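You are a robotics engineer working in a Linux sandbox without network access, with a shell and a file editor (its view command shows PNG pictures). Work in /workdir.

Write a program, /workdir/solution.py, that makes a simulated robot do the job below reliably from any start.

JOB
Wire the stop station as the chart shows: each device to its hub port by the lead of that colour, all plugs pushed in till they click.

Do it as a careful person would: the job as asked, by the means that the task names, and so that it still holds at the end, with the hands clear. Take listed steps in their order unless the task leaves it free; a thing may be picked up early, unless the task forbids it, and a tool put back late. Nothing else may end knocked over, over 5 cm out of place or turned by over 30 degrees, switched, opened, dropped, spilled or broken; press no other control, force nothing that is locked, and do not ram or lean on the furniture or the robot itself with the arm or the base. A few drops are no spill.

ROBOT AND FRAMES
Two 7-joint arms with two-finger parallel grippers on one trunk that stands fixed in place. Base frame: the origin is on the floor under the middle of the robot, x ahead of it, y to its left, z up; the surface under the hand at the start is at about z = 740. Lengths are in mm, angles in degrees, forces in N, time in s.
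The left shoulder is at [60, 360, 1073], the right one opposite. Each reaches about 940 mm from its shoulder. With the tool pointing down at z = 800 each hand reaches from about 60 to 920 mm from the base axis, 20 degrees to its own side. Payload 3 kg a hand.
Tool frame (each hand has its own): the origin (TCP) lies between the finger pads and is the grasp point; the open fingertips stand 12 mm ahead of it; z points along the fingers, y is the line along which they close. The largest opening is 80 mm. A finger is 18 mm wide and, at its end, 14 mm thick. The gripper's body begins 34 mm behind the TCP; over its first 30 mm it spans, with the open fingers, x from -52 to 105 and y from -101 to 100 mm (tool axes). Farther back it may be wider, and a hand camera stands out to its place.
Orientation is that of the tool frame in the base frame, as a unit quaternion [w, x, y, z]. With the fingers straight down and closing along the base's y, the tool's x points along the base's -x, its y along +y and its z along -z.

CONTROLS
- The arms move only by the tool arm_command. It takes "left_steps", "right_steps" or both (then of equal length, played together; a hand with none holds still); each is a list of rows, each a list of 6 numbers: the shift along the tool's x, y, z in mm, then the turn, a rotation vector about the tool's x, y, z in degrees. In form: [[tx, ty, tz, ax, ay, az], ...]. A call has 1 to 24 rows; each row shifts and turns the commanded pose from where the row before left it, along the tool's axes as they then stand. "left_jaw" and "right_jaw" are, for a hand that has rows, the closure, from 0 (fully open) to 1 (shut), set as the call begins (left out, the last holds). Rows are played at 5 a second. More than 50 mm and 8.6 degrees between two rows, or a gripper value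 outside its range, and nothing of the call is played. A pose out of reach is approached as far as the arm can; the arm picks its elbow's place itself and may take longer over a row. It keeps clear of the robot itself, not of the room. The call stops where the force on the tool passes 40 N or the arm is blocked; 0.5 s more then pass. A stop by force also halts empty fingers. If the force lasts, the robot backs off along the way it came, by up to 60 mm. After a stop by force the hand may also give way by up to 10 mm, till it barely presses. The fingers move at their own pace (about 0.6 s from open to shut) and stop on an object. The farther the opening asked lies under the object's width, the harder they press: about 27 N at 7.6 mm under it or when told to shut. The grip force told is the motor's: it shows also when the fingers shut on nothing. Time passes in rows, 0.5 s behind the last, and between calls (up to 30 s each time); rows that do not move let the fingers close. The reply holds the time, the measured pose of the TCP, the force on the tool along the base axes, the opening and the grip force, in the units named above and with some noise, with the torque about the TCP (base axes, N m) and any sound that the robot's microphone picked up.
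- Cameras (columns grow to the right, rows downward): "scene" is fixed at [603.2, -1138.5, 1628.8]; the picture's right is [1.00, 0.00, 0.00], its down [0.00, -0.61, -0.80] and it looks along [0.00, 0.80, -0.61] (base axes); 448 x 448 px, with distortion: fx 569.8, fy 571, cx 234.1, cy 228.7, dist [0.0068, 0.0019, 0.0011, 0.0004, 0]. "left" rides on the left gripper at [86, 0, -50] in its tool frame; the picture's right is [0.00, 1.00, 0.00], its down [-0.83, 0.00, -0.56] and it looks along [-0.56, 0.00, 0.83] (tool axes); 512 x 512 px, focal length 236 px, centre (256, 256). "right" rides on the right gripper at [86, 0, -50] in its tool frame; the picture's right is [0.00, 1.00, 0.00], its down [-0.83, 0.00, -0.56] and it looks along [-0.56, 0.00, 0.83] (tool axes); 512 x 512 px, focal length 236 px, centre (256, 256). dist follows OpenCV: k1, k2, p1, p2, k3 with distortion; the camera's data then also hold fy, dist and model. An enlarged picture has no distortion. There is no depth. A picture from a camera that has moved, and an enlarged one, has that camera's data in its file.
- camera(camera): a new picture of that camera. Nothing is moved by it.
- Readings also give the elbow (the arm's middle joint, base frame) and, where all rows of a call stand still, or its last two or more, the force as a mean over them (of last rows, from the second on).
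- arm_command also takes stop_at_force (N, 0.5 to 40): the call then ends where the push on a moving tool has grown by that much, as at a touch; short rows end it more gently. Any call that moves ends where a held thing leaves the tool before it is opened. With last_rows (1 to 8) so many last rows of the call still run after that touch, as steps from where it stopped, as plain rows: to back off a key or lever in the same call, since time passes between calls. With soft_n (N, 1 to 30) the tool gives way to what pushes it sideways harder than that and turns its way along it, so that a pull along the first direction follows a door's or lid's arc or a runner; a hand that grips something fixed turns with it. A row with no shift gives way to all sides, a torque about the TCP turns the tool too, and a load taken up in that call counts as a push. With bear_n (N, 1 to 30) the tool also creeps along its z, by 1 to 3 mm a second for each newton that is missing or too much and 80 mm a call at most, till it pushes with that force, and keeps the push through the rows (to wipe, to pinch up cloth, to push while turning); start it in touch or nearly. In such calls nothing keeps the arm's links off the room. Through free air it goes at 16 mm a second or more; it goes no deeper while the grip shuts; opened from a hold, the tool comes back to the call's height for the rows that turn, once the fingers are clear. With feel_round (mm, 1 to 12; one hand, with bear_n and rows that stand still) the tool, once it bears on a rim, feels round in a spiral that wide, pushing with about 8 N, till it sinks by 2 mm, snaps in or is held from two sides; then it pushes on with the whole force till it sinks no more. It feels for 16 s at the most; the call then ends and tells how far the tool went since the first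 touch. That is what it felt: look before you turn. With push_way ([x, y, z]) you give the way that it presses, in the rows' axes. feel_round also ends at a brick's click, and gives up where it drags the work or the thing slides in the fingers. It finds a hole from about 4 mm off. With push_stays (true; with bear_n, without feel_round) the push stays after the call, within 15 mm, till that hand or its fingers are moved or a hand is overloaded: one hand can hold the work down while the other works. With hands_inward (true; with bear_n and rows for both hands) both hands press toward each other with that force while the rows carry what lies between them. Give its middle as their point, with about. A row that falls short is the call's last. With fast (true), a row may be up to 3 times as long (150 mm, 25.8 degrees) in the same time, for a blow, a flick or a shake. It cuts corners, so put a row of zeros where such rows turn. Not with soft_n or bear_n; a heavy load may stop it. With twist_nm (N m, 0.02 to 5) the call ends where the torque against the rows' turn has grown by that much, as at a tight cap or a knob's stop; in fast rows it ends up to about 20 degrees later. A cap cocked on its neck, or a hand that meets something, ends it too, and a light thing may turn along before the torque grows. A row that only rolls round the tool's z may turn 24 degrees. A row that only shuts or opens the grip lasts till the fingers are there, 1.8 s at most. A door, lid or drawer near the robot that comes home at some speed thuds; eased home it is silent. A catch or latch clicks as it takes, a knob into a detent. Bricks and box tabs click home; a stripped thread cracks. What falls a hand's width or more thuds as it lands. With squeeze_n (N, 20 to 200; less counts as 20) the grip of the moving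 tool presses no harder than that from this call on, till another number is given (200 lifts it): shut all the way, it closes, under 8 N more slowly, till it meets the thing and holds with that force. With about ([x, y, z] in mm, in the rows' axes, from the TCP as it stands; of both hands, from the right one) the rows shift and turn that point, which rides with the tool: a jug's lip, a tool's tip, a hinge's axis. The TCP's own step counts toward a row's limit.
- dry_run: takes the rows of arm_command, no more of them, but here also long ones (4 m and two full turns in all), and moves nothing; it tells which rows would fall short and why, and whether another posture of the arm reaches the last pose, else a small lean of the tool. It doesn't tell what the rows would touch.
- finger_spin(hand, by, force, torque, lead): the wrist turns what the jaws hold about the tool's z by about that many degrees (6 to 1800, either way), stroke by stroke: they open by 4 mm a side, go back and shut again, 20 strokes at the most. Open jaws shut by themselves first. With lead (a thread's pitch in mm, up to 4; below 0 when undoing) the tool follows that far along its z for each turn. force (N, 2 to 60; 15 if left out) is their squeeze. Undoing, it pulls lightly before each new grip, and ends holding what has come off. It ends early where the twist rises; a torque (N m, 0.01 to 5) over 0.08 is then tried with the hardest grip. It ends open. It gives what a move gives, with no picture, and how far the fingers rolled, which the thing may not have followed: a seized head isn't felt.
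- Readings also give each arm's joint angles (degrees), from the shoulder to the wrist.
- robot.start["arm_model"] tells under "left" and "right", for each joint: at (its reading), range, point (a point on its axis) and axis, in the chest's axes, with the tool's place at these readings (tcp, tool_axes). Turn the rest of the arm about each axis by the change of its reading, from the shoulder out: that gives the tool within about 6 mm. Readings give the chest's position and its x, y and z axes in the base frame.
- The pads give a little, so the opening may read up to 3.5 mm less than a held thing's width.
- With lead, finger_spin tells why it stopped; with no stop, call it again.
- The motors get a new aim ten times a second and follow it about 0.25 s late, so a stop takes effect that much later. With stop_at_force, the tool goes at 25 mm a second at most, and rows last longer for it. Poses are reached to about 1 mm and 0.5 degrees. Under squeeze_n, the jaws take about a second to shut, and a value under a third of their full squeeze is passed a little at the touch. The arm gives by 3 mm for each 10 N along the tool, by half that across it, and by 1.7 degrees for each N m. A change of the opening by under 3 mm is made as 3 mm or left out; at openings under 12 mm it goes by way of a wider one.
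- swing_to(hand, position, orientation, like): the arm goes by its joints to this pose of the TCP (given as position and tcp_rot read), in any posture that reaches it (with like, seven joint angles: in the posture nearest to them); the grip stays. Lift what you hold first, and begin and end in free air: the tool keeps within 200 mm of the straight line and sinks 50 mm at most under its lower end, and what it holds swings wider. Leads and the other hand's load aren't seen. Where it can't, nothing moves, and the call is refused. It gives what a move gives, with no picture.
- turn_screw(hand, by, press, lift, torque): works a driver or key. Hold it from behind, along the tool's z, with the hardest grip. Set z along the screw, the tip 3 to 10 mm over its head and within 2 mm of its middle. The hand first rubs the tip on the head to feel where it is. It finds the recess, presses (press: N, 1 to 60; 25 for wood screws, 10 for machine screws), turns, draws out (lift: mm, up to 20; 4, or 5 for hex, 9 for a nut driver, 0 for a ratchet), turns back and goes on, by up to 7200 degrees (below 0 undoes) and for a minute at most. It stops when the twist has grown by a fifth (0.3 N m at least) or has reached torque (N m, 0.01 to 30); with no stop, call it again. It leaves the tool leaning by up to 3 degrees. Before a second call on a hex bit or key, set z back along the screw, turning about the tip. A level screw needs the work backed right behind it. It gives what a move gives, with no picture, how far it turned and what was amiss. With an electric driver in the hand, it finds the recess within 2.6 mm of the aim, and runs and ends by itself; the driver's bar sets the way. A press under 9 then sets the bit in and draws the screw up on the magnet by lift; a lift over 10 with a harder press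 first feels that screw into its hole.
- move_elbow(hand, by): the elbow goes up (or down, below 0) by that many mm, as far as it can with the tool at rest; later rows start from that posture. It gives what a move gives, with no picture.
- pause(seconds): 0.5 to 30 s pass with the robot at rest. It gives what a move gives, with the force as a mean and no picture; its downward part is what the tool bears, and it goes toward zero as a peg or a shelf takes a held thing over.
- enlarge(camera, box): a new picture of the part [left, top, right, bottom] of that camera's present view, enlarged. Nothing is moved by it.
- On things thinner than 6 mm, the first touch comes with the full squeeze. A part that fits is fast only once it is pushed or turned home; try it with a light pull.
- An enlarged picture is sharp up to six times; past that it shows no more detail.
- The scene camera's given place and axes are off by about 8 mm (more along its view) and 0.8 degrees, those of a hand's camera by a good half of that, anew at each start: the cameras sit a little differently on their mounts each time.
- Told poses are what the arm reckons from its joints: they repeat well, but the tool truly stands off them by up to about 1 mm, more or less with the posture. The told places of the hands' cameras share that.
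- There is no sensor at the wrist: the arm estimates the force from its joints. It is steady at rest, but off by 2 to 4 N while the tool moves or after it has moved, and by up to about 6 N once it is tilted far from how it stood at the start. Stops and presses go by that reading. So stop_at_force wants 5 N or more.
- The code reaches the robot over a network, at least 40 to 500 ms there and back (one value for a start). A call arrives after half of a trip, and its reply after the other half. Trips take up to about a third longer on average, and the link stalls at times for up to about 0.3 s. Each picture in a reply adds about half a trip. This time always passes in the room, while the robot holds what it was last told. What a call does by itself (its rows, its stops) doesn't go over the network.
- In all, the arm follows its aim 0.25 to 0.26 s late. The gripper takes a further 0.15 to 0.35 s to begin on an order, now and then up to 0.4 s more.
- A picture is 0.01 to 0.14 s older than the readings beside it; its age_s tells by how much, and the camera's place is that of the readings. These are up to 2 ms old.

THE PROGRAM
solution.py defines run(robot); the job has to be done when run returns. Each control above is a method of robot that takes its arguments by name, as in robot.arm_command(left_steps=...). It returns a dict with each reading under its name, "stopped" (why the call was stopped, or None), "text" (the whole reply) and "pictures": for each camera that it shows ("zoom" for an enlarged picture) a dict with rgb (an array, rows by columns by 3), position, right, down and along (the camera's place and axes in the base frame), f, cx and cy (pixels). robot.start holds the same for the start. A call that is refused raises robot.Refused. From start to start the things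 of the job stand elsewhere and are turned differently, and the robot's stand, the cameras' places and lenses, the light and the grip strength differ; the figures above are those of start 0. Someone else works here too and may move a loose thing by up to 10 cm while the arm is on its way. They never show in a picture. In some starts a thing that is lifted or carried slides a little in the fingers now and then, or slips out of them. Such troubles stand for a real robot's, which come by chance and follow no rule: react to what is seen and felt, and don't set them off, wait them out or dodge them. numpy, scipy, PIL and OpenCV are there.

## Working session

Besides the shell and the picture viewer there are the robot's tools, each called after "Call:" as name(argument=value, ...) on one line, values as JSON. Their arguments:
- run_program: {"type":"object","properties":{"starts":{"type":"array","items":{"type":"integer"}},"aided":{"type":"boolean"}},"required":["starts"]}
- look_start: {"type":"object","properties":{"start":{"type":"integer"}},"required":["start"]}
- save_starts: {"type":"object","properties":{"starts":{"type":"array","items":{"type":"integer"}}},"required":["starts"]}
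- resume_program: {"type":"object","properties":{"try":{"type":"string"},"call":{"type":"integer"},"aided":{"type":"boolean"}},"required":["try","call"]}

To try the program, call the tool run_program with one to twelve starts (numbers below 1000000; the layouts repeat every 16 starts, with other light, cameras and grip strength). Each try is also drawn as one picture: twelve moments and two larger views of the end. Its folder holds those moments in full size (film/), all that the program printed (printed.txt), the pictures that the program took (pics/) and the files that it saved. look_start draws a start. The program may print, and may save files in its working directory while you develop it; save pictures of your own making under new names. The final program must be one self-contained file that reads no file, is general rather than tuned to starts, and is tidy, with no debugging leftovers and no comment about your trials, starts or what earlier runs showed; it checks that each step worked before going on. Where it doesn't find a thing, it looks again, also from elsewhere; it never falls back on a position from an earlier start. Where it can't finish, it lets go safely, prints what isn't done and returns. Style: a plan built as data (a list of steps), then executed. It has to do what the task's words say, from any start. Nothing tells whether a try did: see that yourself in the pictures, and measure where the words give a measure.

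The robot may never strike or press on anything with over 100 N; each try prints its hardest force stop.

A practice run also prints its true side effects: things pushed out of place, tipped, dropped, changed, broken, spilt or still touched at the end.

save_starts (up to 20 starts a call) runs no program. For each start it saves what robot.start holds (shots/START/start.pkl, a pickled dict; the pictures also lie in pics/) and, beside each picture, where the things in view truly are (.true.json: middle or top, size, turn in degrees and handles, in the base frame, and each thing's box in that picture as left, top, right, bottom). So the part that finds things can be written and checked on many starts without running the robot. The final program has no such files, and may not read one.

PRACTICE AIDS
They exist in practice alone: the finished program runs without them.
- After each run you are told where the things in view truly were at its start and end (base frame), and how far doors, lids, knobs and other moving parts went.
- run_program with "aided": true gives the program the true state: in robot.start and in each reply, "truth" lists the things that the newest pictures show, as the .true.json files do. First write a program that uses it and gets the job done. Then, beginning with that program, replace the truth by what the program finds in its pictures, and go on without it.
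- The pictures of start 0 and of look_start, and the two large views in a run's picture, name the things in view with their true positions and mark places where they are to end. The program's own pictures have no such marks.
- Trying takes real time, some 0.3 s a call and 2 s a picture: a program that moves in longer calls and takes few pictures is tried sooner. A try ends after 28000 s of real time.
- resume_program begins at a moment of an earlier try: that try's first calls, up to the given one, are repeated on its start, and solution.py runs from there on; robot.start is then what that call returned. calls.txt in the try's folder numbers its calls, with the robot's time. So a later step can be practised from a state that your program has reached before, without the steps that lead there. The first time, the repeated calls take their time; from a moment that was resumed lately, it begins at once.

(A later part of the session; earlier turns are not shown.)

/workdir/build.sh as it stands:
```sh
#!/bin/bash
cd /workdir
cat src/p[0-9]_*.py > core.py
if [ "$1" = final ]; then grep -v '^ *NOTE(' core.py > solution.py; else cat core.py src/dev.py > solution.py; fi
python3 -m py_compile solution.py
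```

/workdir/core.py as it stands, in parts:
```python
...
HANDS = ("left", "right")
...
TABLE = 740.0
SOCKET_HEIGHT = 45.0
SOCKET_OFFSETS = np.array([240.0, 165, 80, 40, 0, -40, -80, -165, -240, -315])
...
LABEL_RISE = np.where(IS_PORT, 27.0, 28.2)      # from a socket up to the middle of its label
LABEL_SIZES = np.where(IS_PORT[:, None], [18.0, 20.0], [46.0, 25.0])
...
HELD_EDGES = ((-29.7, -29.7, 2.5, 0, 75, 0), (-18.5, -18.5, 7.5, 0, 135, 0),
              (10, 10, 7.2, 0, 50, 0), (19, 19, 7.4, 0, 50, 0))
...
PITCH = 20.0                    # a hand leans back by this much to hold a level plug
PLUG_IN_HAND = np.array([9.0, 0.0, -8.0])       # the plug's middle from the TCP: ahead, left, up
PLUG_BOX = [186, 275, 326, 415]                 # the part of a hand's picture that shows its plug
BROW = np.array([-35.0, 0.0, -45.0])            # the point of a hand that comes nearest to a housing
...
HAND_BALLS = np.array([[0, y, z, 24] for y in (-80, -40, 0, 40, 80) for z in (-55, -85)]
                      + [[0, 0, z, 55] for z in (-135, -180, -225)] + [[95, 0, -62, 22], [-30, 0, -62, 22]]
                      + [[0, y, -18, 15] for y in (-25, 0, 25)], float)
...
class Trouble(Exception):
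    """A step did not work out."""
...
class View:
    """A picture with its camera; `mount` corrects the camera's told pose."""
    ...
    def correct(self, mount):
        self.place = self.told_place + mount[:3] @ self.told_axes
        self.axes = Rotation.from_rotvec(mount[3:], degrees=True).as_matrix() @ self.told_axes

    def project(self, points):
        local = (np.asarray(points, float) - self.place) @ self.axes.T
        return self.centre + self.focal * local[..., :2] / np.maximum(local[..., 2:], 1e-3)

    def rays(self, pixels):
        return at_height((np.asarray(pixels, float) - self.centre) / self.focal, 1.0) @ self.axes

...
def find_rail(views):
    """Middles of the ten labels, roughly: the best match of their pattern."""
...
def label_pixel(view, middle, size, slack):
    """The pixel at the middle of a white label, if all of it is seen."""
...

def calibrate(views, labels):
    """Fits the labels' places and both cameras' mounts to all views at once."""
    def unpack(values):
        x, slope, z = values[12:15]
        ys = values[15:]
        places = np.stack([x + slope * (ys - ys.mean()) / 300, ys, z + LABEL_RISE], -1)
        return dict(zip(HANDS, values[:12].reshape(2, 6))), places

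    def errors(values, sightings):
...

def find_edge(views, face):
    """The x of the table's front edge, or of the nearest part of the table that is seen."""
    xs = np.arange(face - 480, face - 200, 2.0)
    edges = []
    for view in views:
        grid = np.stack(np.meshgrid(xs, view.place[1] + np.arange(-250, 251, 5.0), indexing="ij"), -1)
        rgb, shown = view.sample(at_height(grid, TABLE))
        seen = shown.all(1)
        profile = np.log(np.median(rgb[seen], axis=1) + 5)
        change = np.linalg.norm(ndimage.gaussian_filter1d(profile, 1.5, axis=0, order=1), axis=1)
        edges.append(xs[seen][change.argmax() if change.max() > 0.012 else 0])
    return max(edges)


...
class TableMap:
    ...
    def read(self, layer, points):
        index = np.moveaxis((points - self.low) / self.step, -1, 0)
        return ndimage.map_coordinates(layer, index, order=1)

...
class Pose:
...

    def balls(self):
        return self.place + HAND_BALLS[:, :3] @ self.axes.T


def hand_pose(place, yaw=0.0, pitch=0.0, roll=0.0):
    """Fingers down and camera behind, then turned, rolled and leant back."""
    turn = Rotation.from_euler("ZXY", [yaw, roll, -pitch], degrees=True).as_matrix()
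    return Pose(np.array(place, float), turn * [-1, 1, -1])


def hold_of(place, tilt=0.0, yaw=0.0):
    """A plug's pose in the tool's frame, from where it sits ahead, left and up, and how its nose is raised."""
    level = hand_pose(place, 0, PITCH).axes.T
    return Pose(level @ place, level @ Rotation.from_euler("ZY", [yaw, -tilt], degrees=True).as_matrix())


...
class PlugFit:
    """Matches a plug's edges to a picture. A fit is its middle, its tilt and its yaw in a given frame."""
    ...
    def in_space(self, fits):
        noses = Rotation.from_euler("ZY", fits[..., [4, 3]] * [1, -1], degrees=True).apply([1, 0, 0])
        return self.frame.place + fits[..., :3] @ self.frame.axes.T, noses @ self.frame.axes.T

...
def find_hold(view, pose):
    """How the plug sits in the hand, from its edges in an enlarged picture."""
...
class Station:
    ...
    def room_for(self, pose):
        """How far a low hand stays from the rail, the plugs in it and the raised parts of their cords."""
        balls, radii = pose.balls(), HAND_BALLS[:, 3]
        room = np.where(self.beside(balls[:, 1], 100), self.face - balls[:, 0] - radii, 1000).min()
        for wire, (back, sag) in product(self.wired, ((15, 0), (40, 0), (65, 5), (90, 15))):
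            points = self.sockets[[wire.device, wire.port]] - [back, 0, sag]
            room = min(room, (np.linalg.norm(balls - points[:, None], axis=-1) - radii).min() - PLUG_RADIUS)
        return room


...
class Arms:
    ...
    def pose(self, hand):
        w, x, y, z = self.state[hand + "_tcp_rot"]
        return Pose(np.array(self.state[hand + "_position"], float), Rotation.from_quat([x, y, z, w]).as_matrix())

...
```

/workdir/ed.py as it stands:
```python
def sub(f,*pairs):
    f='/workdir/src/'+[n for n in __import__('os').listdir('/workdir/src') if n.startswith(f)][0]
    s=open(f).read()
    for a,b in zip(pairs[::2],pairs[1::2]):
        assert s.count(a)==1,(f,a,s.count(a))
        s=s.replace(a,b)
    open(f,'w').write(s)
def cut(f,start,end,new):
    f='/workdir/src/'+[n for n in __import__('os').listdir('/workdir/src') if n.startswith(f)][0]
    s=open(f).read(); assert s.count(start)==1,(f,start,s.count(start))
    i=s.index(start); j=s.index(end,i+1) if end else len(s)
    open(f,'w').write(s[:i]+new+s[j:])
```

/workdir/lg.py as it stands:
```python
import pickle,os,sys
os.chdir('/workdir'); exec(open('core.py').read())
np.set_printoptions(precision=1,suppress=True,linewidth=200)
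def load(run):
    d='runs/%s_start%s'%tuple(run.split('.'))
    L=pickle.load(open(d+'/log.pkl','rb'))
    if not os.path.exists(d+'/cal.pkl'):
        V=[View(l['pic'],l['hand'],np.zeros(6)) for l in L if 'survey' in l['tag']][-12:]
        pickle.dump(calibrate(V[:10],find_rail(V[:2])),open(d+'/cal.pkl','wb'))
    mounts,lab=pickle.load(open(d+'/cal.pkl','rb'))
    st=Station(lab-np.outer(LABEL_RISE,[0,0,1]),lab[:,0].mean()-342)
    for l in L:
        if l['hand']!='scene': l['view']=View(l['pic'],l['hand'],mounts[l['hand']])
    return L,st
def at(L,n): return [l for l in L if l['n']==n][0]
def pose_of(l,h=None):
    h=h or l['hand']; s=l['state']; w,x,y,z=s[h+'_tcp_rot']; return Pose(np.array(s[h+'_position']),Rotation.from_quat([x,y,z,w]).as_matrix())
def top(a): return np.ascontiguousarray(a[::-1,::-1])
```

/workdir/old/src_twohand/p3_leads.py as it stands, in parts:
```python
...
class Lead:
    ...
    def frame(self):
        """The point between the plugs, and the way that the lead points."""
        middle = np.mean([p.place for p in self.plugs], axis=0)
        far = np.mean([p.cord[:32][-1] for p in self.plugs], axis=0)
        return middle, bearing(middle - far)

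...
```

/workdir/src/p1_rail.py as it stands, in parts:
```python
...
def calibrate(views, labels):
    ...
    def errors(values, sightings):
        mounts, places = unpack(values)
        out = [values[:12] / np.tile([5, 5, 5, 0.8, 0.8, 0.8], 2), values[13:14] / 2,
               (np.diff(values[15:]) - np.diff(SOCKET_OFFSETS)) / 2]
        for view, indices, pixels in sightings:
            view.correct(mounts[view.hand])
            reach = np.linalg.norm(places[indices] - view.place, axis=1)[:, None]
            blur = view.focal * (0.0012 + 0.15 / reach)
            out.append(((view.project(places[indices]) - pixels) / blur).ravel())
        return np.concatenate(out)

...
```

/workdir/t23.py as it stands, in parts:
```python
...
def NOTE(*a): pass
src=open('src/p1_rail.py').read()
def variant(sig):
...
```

```bash
cd /workdir && python3 - <<'E'
from ed import *
sub('p1',"values[13:14] / 2,\n","values[13:14] / 2,\n               (values[14:15] - TABLE - SOCKET_HEIGHT) / 0.1,")
s=open('src/p1_rail.py').read().replace("/ 0.1,               (np","/ 0.1, (np"); open('src/p1_rail.py','w').write(s)
E
./build.sh; rm runs/*/cal.pkl; cat > t24.py <<'E'
exec(open('lg.py').read())
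import time
last=[0]
def NOTE(*a): last[0]=a
ims=[]
for r in sys.argv[1:]:
    L,st=load(r)
    for l in L:
        if l['box']==PLUG_BOX and l['truth']:
            p=pose_of(l); t=min([t for t in l['truth'] if 'plug' in t['name']],key=lambda t:np.linalg.norm(t['centre']-p.place))
            lev=p.axes@hand_pose([0,0,0],0,PITCH).axes.T
            v=l['view']; t0=time.time()
            try: h=find_hold(v,p)
            except Trouble: h=hold_of(last[0][2][:3],*last[0][2][3:])
            e=np.array([*(p.place+p.axes@h.place-t['centre'])@lev, np.degrees(np.arccos(-(p.axes@h.axes[:,0])[2]))-t['tilt']])
            if abs(e[0])>3 or abs(e[1])>1.6 or abs(e[2])>2 or abs(e[3])>2.5 or last[0][3]<55:
                print(r,l['n'],l['hand'],t['name'],'true',(t['centre']-p.place)@lev,'fit',last[0][2],'err',e,'%.0f'%last[0][3],'%.1fs'%(time.time()-t0))
                im=v.rgb.astype(np.uint8).copy(); f=PlugFit(v,None,HELD_EDGES,p); m,n=p.place+p.axes@h.place,p.axes@h.axes[:,0]
                a=np.cross(n,v.place-m); a/=np.linalg.norm(a); o=np.cos(f.angle)*np.cross(a,n)+np.sin(f.angle)*a
                for q in v.project(m+f.along*n+f.radius*o): cv2.circle(im,tuple(q.round().astype(int)),2,(255,0,255),-1)
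                im=cv2.resize(im,(360,360),interpolation=cv2.INTER_AREA); cv2.putText(im,'%s %d'%(r,l['n']),(3,12),0,0.45,(255,255,0),1); ims.append(im)
            else: print('.',end='')
ims=ims[:15]
while len(ims)%5: ims.append(ims[0]*0)
if ims: cv2.imwrite('v/s.png',np.vstack([np.hstack(ims[i:i+5]) for i in range(0,len(ims),5)])[...,::-1])
E
python3 t24.py 028.32 028.33 028.34 028.37
```

```text
028.32 72 right blue plug true [ 8.6  0.4 -8. ] fit [ 7.5  0.5 -6.8  7.6 -0.9] err [-1.1  0.1  1.3  3.9] 72 0.7s
...........028.32 390 right green plug true [ 8.3 -0.   4.7] fit [  6.9   0.9  -4.2 -10.1  -0.4] err [ -1.4   0.9  -9.  -11.2] 55 0.7s
..............028.32 905 right white plug true [ 8.6 -0.2 -9. ] fit [  3.7   0.  -17.2 -14.3  -1.9] err [ -4.9   0.3  -8.3 -37.4] 60 0.7s
...........028.34 58 left yellow plug true [ 9.1  0.8 -7.8] fit [-2.8 -1.4 -3.4  4.5 -0.5] err [-11.9  -2.2   4.4   0.5] 49 0.6s
028.34 86 left yellow plug true [ 7.2  0.9 -9.3] fit [-3.9 -0.9 -3.  17.9  0.7] err [-11.2  -1.8   6.3  10.8] 53 0.7s
028.34 114 left yellow plug true [ 8.4  0.8 -7.3] fit [-3.  -1.  -3.5 14.   2. ] err [-11.4  -1.8   3.8   5.2] 50 0.7s
.028.34 198 left red plug true [10.2  0.7 -6.5] fit [ -0.   -2.   -3.  -10.2  -2.1] err [-10.2  -2.7   3.5 -14.3] 54 0.7s
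.028.34 240 left red plug true [ 7.5  1.2 -9.3] fit [ 21.   -0.5  -7.  -10.3   0.6] err [ 13.5  -1.7   2.2 -15.4] 54 0.6s
028.34 245 left red plug true [ 7.3  0.4 -8.6] fit [12.8  0.8 -2.8 -9.5 -0.6] err [  5.5   0.4   5.8 -17.3] 49 0.7s
028.34 250 left red plug true [ 5.1  1.9 -8.2] fit [ 2.  -1.4 -6.3 15.3  2. ] err [-3.1 -3.4  1.9  5.2] 62 0.7s
028.34 313 left green plug true [10.6  1.3 -7.2] fit [18.9  0.4 -1.1 -2.4  0.1] err [ 8.3 -0.9  6.1 -7.4] 44 0.7s
028.34 341 left green plug true [ 9.   1.5 -8.8] fit [ 6.  -1.9 -3.7 -9.9 -0.7] err [ -2.9  -3.4   5.1 -16.8] 49 0.7s
.028.34 451 left white plug true [ 9.8  1.  -7.1] fit [  8.9  -2.3  -5.9 -11.1   0.1] err [ -0.9  -3.3   1.2 -16.2] 52 0.6s
028.34 532 left green plug true [ 4.3  0.8 -5.5] fit [ 5.7 -1.4 -2.8 23.1  1.2] err [ 1.4 -2.2  2.7 15.2] 49 0.6s
028.34 560 left green plug true [  9.    1.2 -10. ] fit [ -3.2  -0.2  -3.3 -10.   -0.8] err [-12.2  -1.4   6.7  -9. ] 53 0.6s
.028.34 622 left yellow plug true [ 8.6  1.2 -8.1] fit [ 7.8 -1.5 -8.2 -0.4  1.3] err [-0.7 -2.7 -0.   0.9] 66 0.7s
..028.34 640 right yellow plug true [5.5 0.7 1.1] fit [  8.5   0.1  -6.9 -12.6  -0.6] err [  3.   -0.6  -8.  -27.6] 47 0.7s
028.34 675 left yellow plug true [10.7  1.3 -8. ] fit [21.9 -1.6 -1.  10.6  0.6] err [11.2 -2.8  7.   7.7] 52 0.7s
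028.34 703 left yellow plug true [ 9.2  1.1 -8.9] fit [17.1 -1.3 -1.7  6.7  0.4] err [  7.9  -2.4   7.2 -14.1] 54 0.7s
028.34 814 left yellow plug true [12.1  0.3 -3.6] fit [15.4 -2.2 -2.2 -8.1 -0.2] err [  3.3  -2.5   1.4 -24.1] 53 0.7s
..028.37 135 left yellow plug true [11.2  0.8  1.8] fit [ 21.    0.4  -7.5 -13.8   1.7] err [  9.8  -0.5  -9.3 -13.8] 60 0.7s
028.37 163 left yellow plug true [9.7 0.4 1.7] fit [ 14.    0.5  -6.7 -13.2   1.3] err [  4.3   0.   -8.3 -12.9] 56 0.7s
.028.37 199 right yellow plug true [10.9  0.6 -8.6] fit [ 9.4 -1.  -8.1 -0.5  1. ] err [-1.4 -1.6  0.5 -0.2] 72 0.6s
......
```

View /workdir/v/s.png

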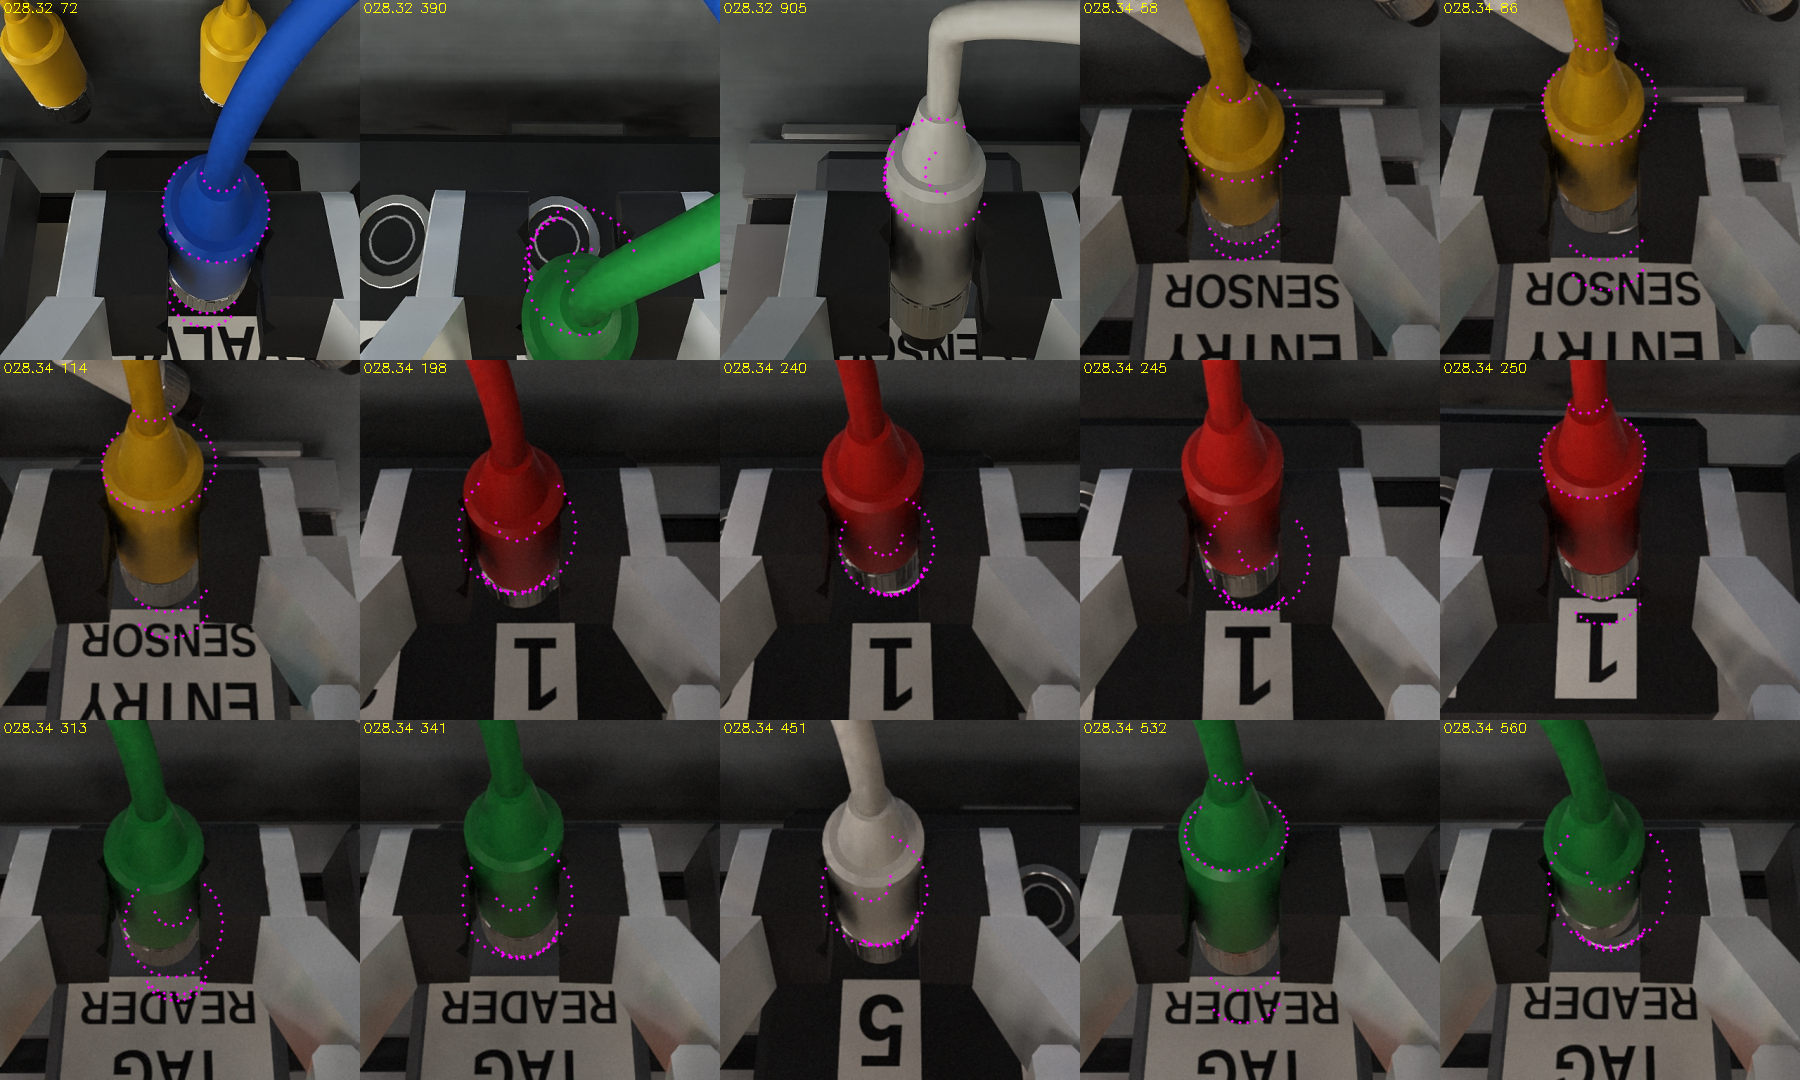

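```bash
cd /workdir && cat > t25.py <<'E'
exec(open('lg.py').read())
rows=[]
for r in ['028.32','028.34','028.37']:
    L,st=load(r)
    S=[l for l in L if 'survey' in l['tag'] and l['hand']=='left'][-6:]
    ims=[]
    for l in (S[0],S[3]):
        v=l['view']; p=pose_of(l)
        im=cv2.resize(v.rgb[290:400,80:432].astype(np.uint8),None,fx=2.5,fy=2.5,interpolation=cv2.INTER_CUBIC)
        for q in product((9,-9),(40,-40,54,-54),(12,)):
            u=(v.project(p.place+p.axes@q)+0.5-[80,290])*2.5-0.5
            cv2.circle(im,tuple(u.round().astype(int)),2,(255,0,255) if q[0]>0 else (0,255,0),-1)
        ims.append(im)
    rows.append(np.hstack(ims))
cv2.imwrite('v/s.png',np.vstack(rows)[...,::-1])
E
python3 t25.py
```

```text
(no output)
```

View /workdir/v/s.png

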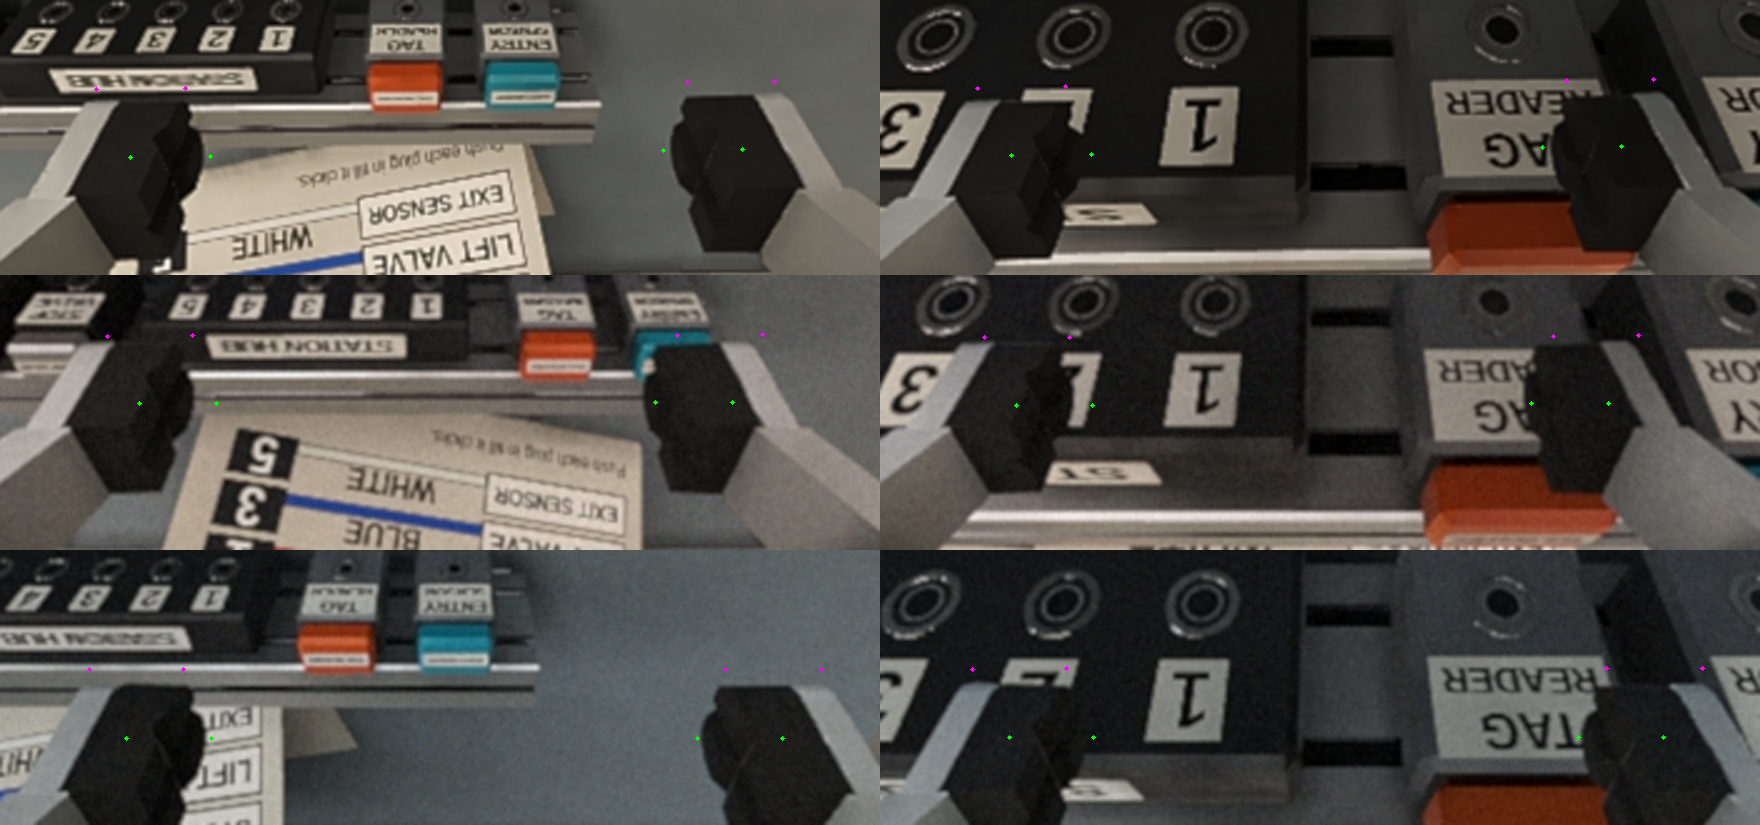

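```bash
cd /workdir && ls -d runs/*/log.pkl | wc -l; cat > t26.py <<'E'
exec(open('lg.py').read())
def NOTE(*a): pass
import glob
PADS=np.array([[0,45,4],[0,-45,4.]])
def pad_pixels(views,guess):
    brightest=np.max([view.rgb.max(-1) for view in views],axis=0)
    dark=ndimage.binary_opening(brightest<0.55*np.median(brightest),iterations=2)
    parts,_=ndimage.label(dark)
    out=[]
    for u,v in guess.round().astype(int):
        n=np.bincount(parts[v-15:v+15,u-15:u+15].ravel(),minlength=2)[1:].argmax()+1
        q=np.argwhere(parts==n); out.append([*q.mean(0)[::-1],len(q)])
    return np.array(out),brightest,dark
ims=[];A=[]
for r in sys.argv[1:]:
    try: L,st=load(r)
    except Exception as e: print(r,e); continue
    for h in HANDS:
        S=[l for l in L if 'survey' in l['tag'] and l['hand']==h][-6:-1]
        p=pose_of(S[0]); v=S[0]['view']
        px,b,d=pad_pixels([l['view'] for l in S],v.project(p.place+PADS@p.axes.T))
        ray=v.rays(px[:,:2])@p.axes; c=(v.place-p.place)@p.axes
        q=c+ray*(-c[0]/ray[:,:1]); A.append(q)
        print(r,h,px[:,2],q[:,1:].ravel(),'mid %.1f'%q[:,1].mean(),'y %.1f'%st.sockets[4,1])
        im=np.dstack([b,b,b*~d])[300:410,90:422].astype(np.uint8); ims.append(im)
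print(np.mean(A,0),np.std(A,0))
while len(ims)%5: ims.append(ims[0]*0)
cv2.imwrite('v/s.png',np.vstack([np.hstack(ims[i:i+5]) for i in range(0,len(ims),5)]))
E
python3 t26.py 021.32 021.33 021.34 021.36 021.37 021.38 021.39 027.1 027.5 020.0 019.3 019.6 018.2 018.4 018.11
```

```text
64
021.32 left [2298. 2390.] [ 45.1   2.  -45.8   2. ] mid -0.3 y 35.7
021.32 right [2579. 2316.] [ 47.2   3.2 -43.5   3. ] mid 1.9 y 35.7
021.33 left [2682. 2816.] [ 45.4   2.7 -44.8   2.5] mid 0.3 y 34.6
021.33 right [1775. 1963.] [ 44.5   2.4 -45.5   2.5] mid -0.5 y 34.6
021.34 left [1978. 2153.] [ 42.8   3.1 -48.1   3.3] mid -2.7 y 133.4
021.34 right [2934. 3029.] [ 45.4   1.  -44.4   0.9] mid 0.5 y 133.4
021.36 left [2403. 2429.] [ 44.8   3.7 -45.7   3.4] mid -0.4 y 35.3
021.36 right [2274. 2315.] [ 45.    2.2 -44.9   1.9] mid 0.1 y 35.3
021.37 left [2887. 2739.] [ 45.4   1.8 -44.9   1.9] mid 0.3 y -15.8
021.37 right [2277. 2114.] [ 44.5   2.6 -46.2   2.6] mid -0.8 y -15.8
021.38 left [2034. 1886.] [ 44.2   2.4 -45.5   2.6] mid -0.7 y 34.4
021.38 right [2097. 2275.] [ 44.5   2.5 -46.2   2.4] mid -0.9 y 34.4
021.39 left [2814. 2810.] [ 44.5   1.8 -45.6   2. ] mid -0.5 y 34.3
021.39 right [1846. 1985.] [ 43.8   2.7 -45.9   2.7] mid -1.1 y 34.3
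027.1 left [2037. 2081.] [ 46.    2.7 -44.2   2.8] mid 0.9 y 34.8
027.1 right [1685. 1676.] [ 44.7   1.8 -45.8   1.6] mid -0.5 y 34.8
027.5 left [2263. 2275.] [ 45.5   1.9 -44.5   2. ] mid 0.5 y -15.2
027.5 right [2163. 2107.] [ 45.7   2.4 -45.9   2.6] mid -0.1 y -15.2
020.0 left [2718. 2475.] [ 43.7   2.1 -46.4   2.2] mid -1.3 y 33.9
020.0 right [2213. 2439.] [ 45.9   1.4 -42.9   1.3] mid 1.5 y 33.9
019.3 left [1824. 1974.] [ 45.9   2.7 -44.6   2.8] mid 0.6 y -15.3
019.3 right [1732. 1707.] [ 43.7   2.1 -46.3   2.7] mid -1.3 y -15.3
019.6 left [2672. 2559.] [ 44.2   1.8 -44.4   1.9] mid -0.1 y 35.2
019.6 right [1790. 1718.] [ 45.5   4.1 -45.9   3.8] mid -0.2 y 35.2
018.2 left [2317. 2195.] [ 44.8   2.1 -45.6   2.2] mid -0.4 y 133.9
018.2 right [2484. 2657.] [ 45.5   3.  -45.7   2.8] mid -0.1 y 133.9
018.4 left [2331. 2463.] [ 44.4   1.9 -45.5   1.7] mid -0.5 y 34.6
018.4 right [1692. 1763.] [ 44.2   2.  -44.8   1.8] mid -0.3 y 34.6
018.11 left [2671. 2499.] [ 44.1   2.6 -45.3   2.5] mid -0.6 y 35.3
018.11 right [2120. 2294.] [ 45.    3.  -45.1   2.9] mid -0.1 y 35.3
[[  0.   44.9   2.4]
 [  0.  -45.3   2.4]] [[0.  0.9 0.6]
 [0.  1.  0.6]]
```

View /workdir/v/s.png

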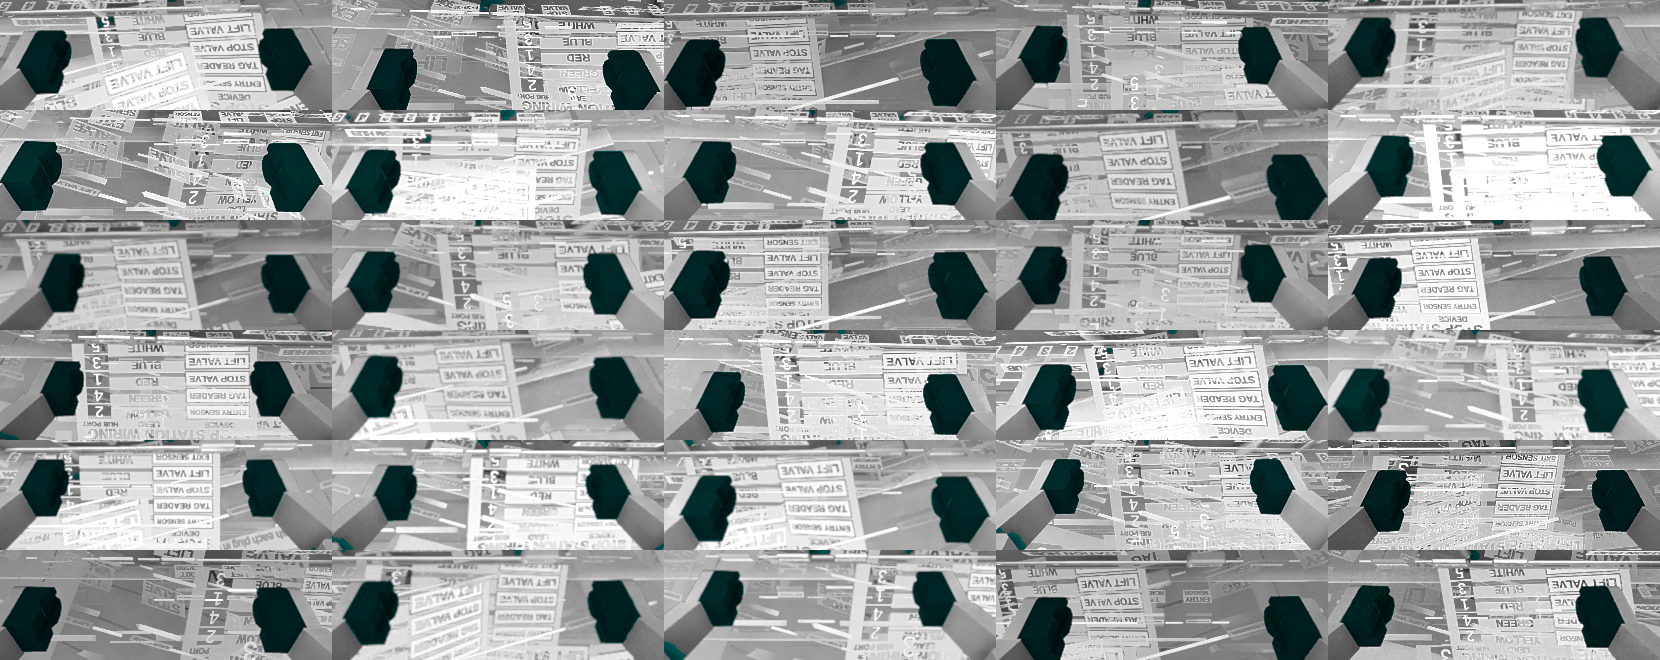

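```bash
cd /workdir && python3 - <<'E'
from ed import *
sub('p0','''PLUG_BOX = [186''','''PADS = np.array([[0, 45.1, 2.4], [0, -45.1, 2.4]])      # the middles of the open pads, as the camera sees them
PLUG_BOX = [186''')
cut('p1','def calibrate(','def find_edge','''def pad_pixels(views, pads):
    """The pixels at the middles of a hand's black pads, which stay while all behind them changes."""
    brightest = np.max([view.rgb.max(-1) for view in views], axis=0)
    parts, _ = ndimage.label(ndimage.binary_opening(brightest < 0.55 * np.median(brightest), iterations=2))
    numbers = [np.bincount(parts[v - 20:v + 20, u - 20:u + 20].ravel())[1:] for u, v in views[-1].project(pads).astype(int)]
    if not all(map(len, numbers)):
        raise Trouble("the fingers are not seen")
    return np.array([np.argwhere(parts == counts.argmax() + 1).mean(0)[::-1] for counts in numbers])


def calibrate(views, labels, pads):
    """Fits the labels' places and both cameras' mounts to all views, and to the pads in each hand's last one."""
    def unpack(values):
        x, slope, z = values[12:15]
        ys = values[15:]
        places = np.stack([x + slope * (ys - ys.mean()) / 300, ys, z + LABEL_RISE], -1)
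        mounts = dict(zip(HANDS, values[:12].reshape(2, 6)))
        for view in views:
            view.correct(mounts[view.hand])
        return mounts, places

    def errors(values, sightings):
        _, places = unpack(values)
        out = [values[:12] / np.tile([5, 5, 5, 0.8, 0.8, 0.8], 2), (values[13:15] - [0, height]) / [2, 0.3],
               (np.diff(values[15:]) - np.diff(SOCKET_OFFSETS)) / 2]
        out += [(own[hand][-1].project(pads[hand]) - pads_seen[hand]).ravel() / 0.5 for hand in HANDS]
        for view, indices, pixels in sightings:
            blur = view.focal * (0.0012 + 0.15 / np.linalg.norm(places[indices] - view.place, axis=1))
            out.append(((view.project(places[indices]) - pixels) / blur[:, None]).ravel())
        return np.concatenate(out)

    own = {hand: [view for view in views if view.hand == hand] for hand in HANDS}
    pads_seen = {hand: pad_pixels(own[hand], pads[hand]) for hand in HANDS}
    height = TABLE + SOCKET_HEIGHT
    values = np.concatenate([np.zeros(12), [labels[0, 0], 0, height], labels[:, 1]])
    sightings = []
    for slack in (10, 7, 4):
        values = optimize.least_squares(errors, values, args=(sightings,), loss="cauchy", f_scale=slack / 3).x
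        _, labels = unpack(values)
        found = [{i: pixel for i, label in enumerate(zip(labels, LABEL_SIZES))
                  if (pixel := label_pixel(view, *label, slack)) is not None} for view in views]
        sightings = [(view, list(pixels), np.array(list(pixels.values()))) for view, pixels in zip(views, found) if pixels]
    NOTE("", [(s[0].hand[0], len(s[1])) for s in sightings])
    if min(sum(len(s[1]) for s in sightings if s[0].hand == hand) for hand in HANDS) < 6:
        raise Trouble("too few labels are seen")
    return unpack(optimize.least_squares(errors, values, args=(sightings,), loss="cauchy").x)


''')
sub('p4','''    def balls(self):
        return self.place + HAND_BALLS[:, :3] @ self.axes.T
''','''    def of(self, points):
        return self.place + points @ self.axes.T
''','pose.balls(), HAND','pose.of(HAND_BALLS[:, :3]), HAND',
'return self.frame.place + fits[..., :3] @ self.frame.axes.T, noses','return self.frame.of(fits[..., :3]), noses')
sub('p6','calibrate(views, labels)','calibrate(views, labels, {hand: self.arms.pose(hand).of(PADS) for hand in HANDS})')
s=open('lg.py').read()
s=s.replace("""        V=[View(l['pic'],l['hand'],np.zeros(6)) for l in L if 'survey' in l['tag']][-12:]
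        pickle.dump(calibrate(V[:10],find_rail(V[:2])),open(d+'/cal.pkl','wb'))""","""        S=[l for l in L if 'survey' in l['tag']]; S=S[:10] if len(S)%10==0 else S[-12:-2]
        V=[View(l['pic'],l['hand'],np.zeros(6)) for l in S]
        pickle.dump(calibrate(V,find_rail(V[:2]),{l['hand']:pose_of(l).of(PADS) for l in S}),open(d+'/cal.pkl','wb'))""")
s=s.replace("np.set_print","def NOTE(*a): pass\nnp.set_print")
open('lg.py','w').write(s)
E
./build.sh; rm -f runs/*/cal.pkl; cat > t27.py <<'E'
exec(open('lg.py').read())
import time
def NOTE(*a): print(' '.join('%s%d'%x for x in a[1]),end='  ')
for r in sys.argv[1:]:
    t0=time.time()
    try: L,st=load(r)
    except Trouble as e: print(r,e); continue
    m,lab=pickle.load(open('runs/%s_start%s/cal.pkl'%tuple(r.split('.')),'rb'))
    print(r,st.sockets[4],(st.sockets[:,1]-SOCKET_OFFSETS-st.sockets[4,1])[[0,-1]],'%.1fs'%(time.time()-t0))
E
python3 t27.py 021.32 021.33 021.34 021.35 021.36 021.37 021.38 021.39 027.1 027.5 020.0 019.3 019.6 018.2 018.4 018.11;  python3 t24.py 028.32 028.33 028.34 028.37
```

```text
l8 r8 l8 r8 l5 r5 l2 r3 l3 r2  021.32 [744.3  34.9 785. ] [ 0.2 -0.4] 2.1s
l8 r8 l8 r8 l5 r4 l1 r4 l3 r2  021.33 [744.6  34.6 785. ] [0.1 0.2] 2.6s
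l9 r7 l8 r8 l5 r5 l2 r1 l2 r2  021.34 [744.3 133.1 785. ] [1.4 1.3] 2.5s
l6 r9 l8 r8 l5 r5 l4 r2 l3 r2  021.35 [743.9 -15.1 785.1] [-0.3 -0. ] 2.6s
l8 r8 l8 r8 l5 r4 l2 r3 l2 r2  021.36 [744.9  35.6 785. ] [-0.6 -0.7] 2.4s
l5 r9 l8 r8 l5 r5 l2 r3 l3 r2  021.37 [744.1 -15.1 785. ] [-0.2  0.5] 2.9s
l7 r8 l8 r8 l5 r4 l2 r4 l3 r2  021.38 [744.4  34.4 785.1] [-0.5  0.3] 2.5s
l8 r8 l8 r8 l6 r4 l2 r3 l2 r2  021.39 [744.9  34.9 784.5] [ 0.  -0.3] 2.3s
l7 r8 l7 r8 l5 r4 l2 r4 l3 r2  027.1 [743.8  34.6 785. ] [-0.8  0.1] 2.3s
l6 r9 l8 r8 l5 r4 l2 r4 l3 r2  027.5 [744.2 -14.4 785. ] [-0.5 -0.2] 2.2s
l8 r8 l8 r8 l5 r4 l2 r3 l3 r2  020.0 [745.   34.2 784.4] [ 0.4 -0.3] 2.0s
l4 r7 l8 r8 l6 r3 l2 r4 l1 r2  019.3 [743.8 -15.1 785. ] [-0.2  0.3] 2.2s
l8 r7 l8 r8 l5 r5 l2 r3 l3 r3  019.6 [745.4  35.7 784.9] [ 0.2 -1.1] 2.5s
l9 r6 l7 r8 l5 r4 l3 r3 l4 r3  018.2 [744.7 133.9 785.4] [ 0.6 -0. ] 2.3s
l6 r7 l8 r8 l6 r4 l2 r4 l3 r3  018.4 [744.4  34.8 784.7] [-0.3 -0.1] 2.4s
l5 r5 l8 r8 l5 r4 l2 r4 l4 r3  018.11 [795.1  35.6 785.3] [-1.1 -0.7] 2.1s
028.32 72 right blue plug true [ 8.6  0.4 -8. ] fit [ 7.4 -0.2 -6.5  7.5 -0.8] err [-1.1 -0.5  1.5  3.8] 72 0.6s
...........028.32 390 right green plug true [ 8.3 -0.   4.7] fit [ 18.9   0.4  -6.3 -11.5  -0.6] err [ 10.6   0.4 -11.  -12.6] 56 0.5s
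......028.32 602 left green plug true [ 9.  -1.9 -8.3] fit [ 8.3 -0.3 -7.7 -1.1  1.7] err [-0.7  1.6  0.7  0.4] 67 0.5s
.......028.32 905 right white plug true [ 8.6 -0.2 -9. ] fit [  5.2  -0.7 -16.8 -13.1  -1.3] err [ -3.4  -0.4  -7.8 -36.1] 60 0.6s
.028.33 66 left blue plug true [ 11.1   1.1 -13.7] fit [  9.1   0.3 -12.   10.5   0.6] err [-2.  -0.9  1.7  6.5] 64 0.5s
............................028.34 640 right yellow plug true [5.5 0.7 1.1] fit [13.4  0.  -1.7 13.3 -0.4] err [ 7.9 -0.7 -2.8 -1.8] 49 0.6s
.....028.37 135 left yellow plug true [11.2  0.8  1.8] fit [ 12.1   0.5  -2.9 -13.9   0.3] err [  1.   -0.4  -4.7 -14. ] 57 0.7s
028.37 163 left yellow plug true [9.7 0.4 1.7] fit [  2.9  -0.4  -4.5 -11.8   1. ] err [ -6.8  -0.8  -6.2 -11.5] 56 0.7s
........
```

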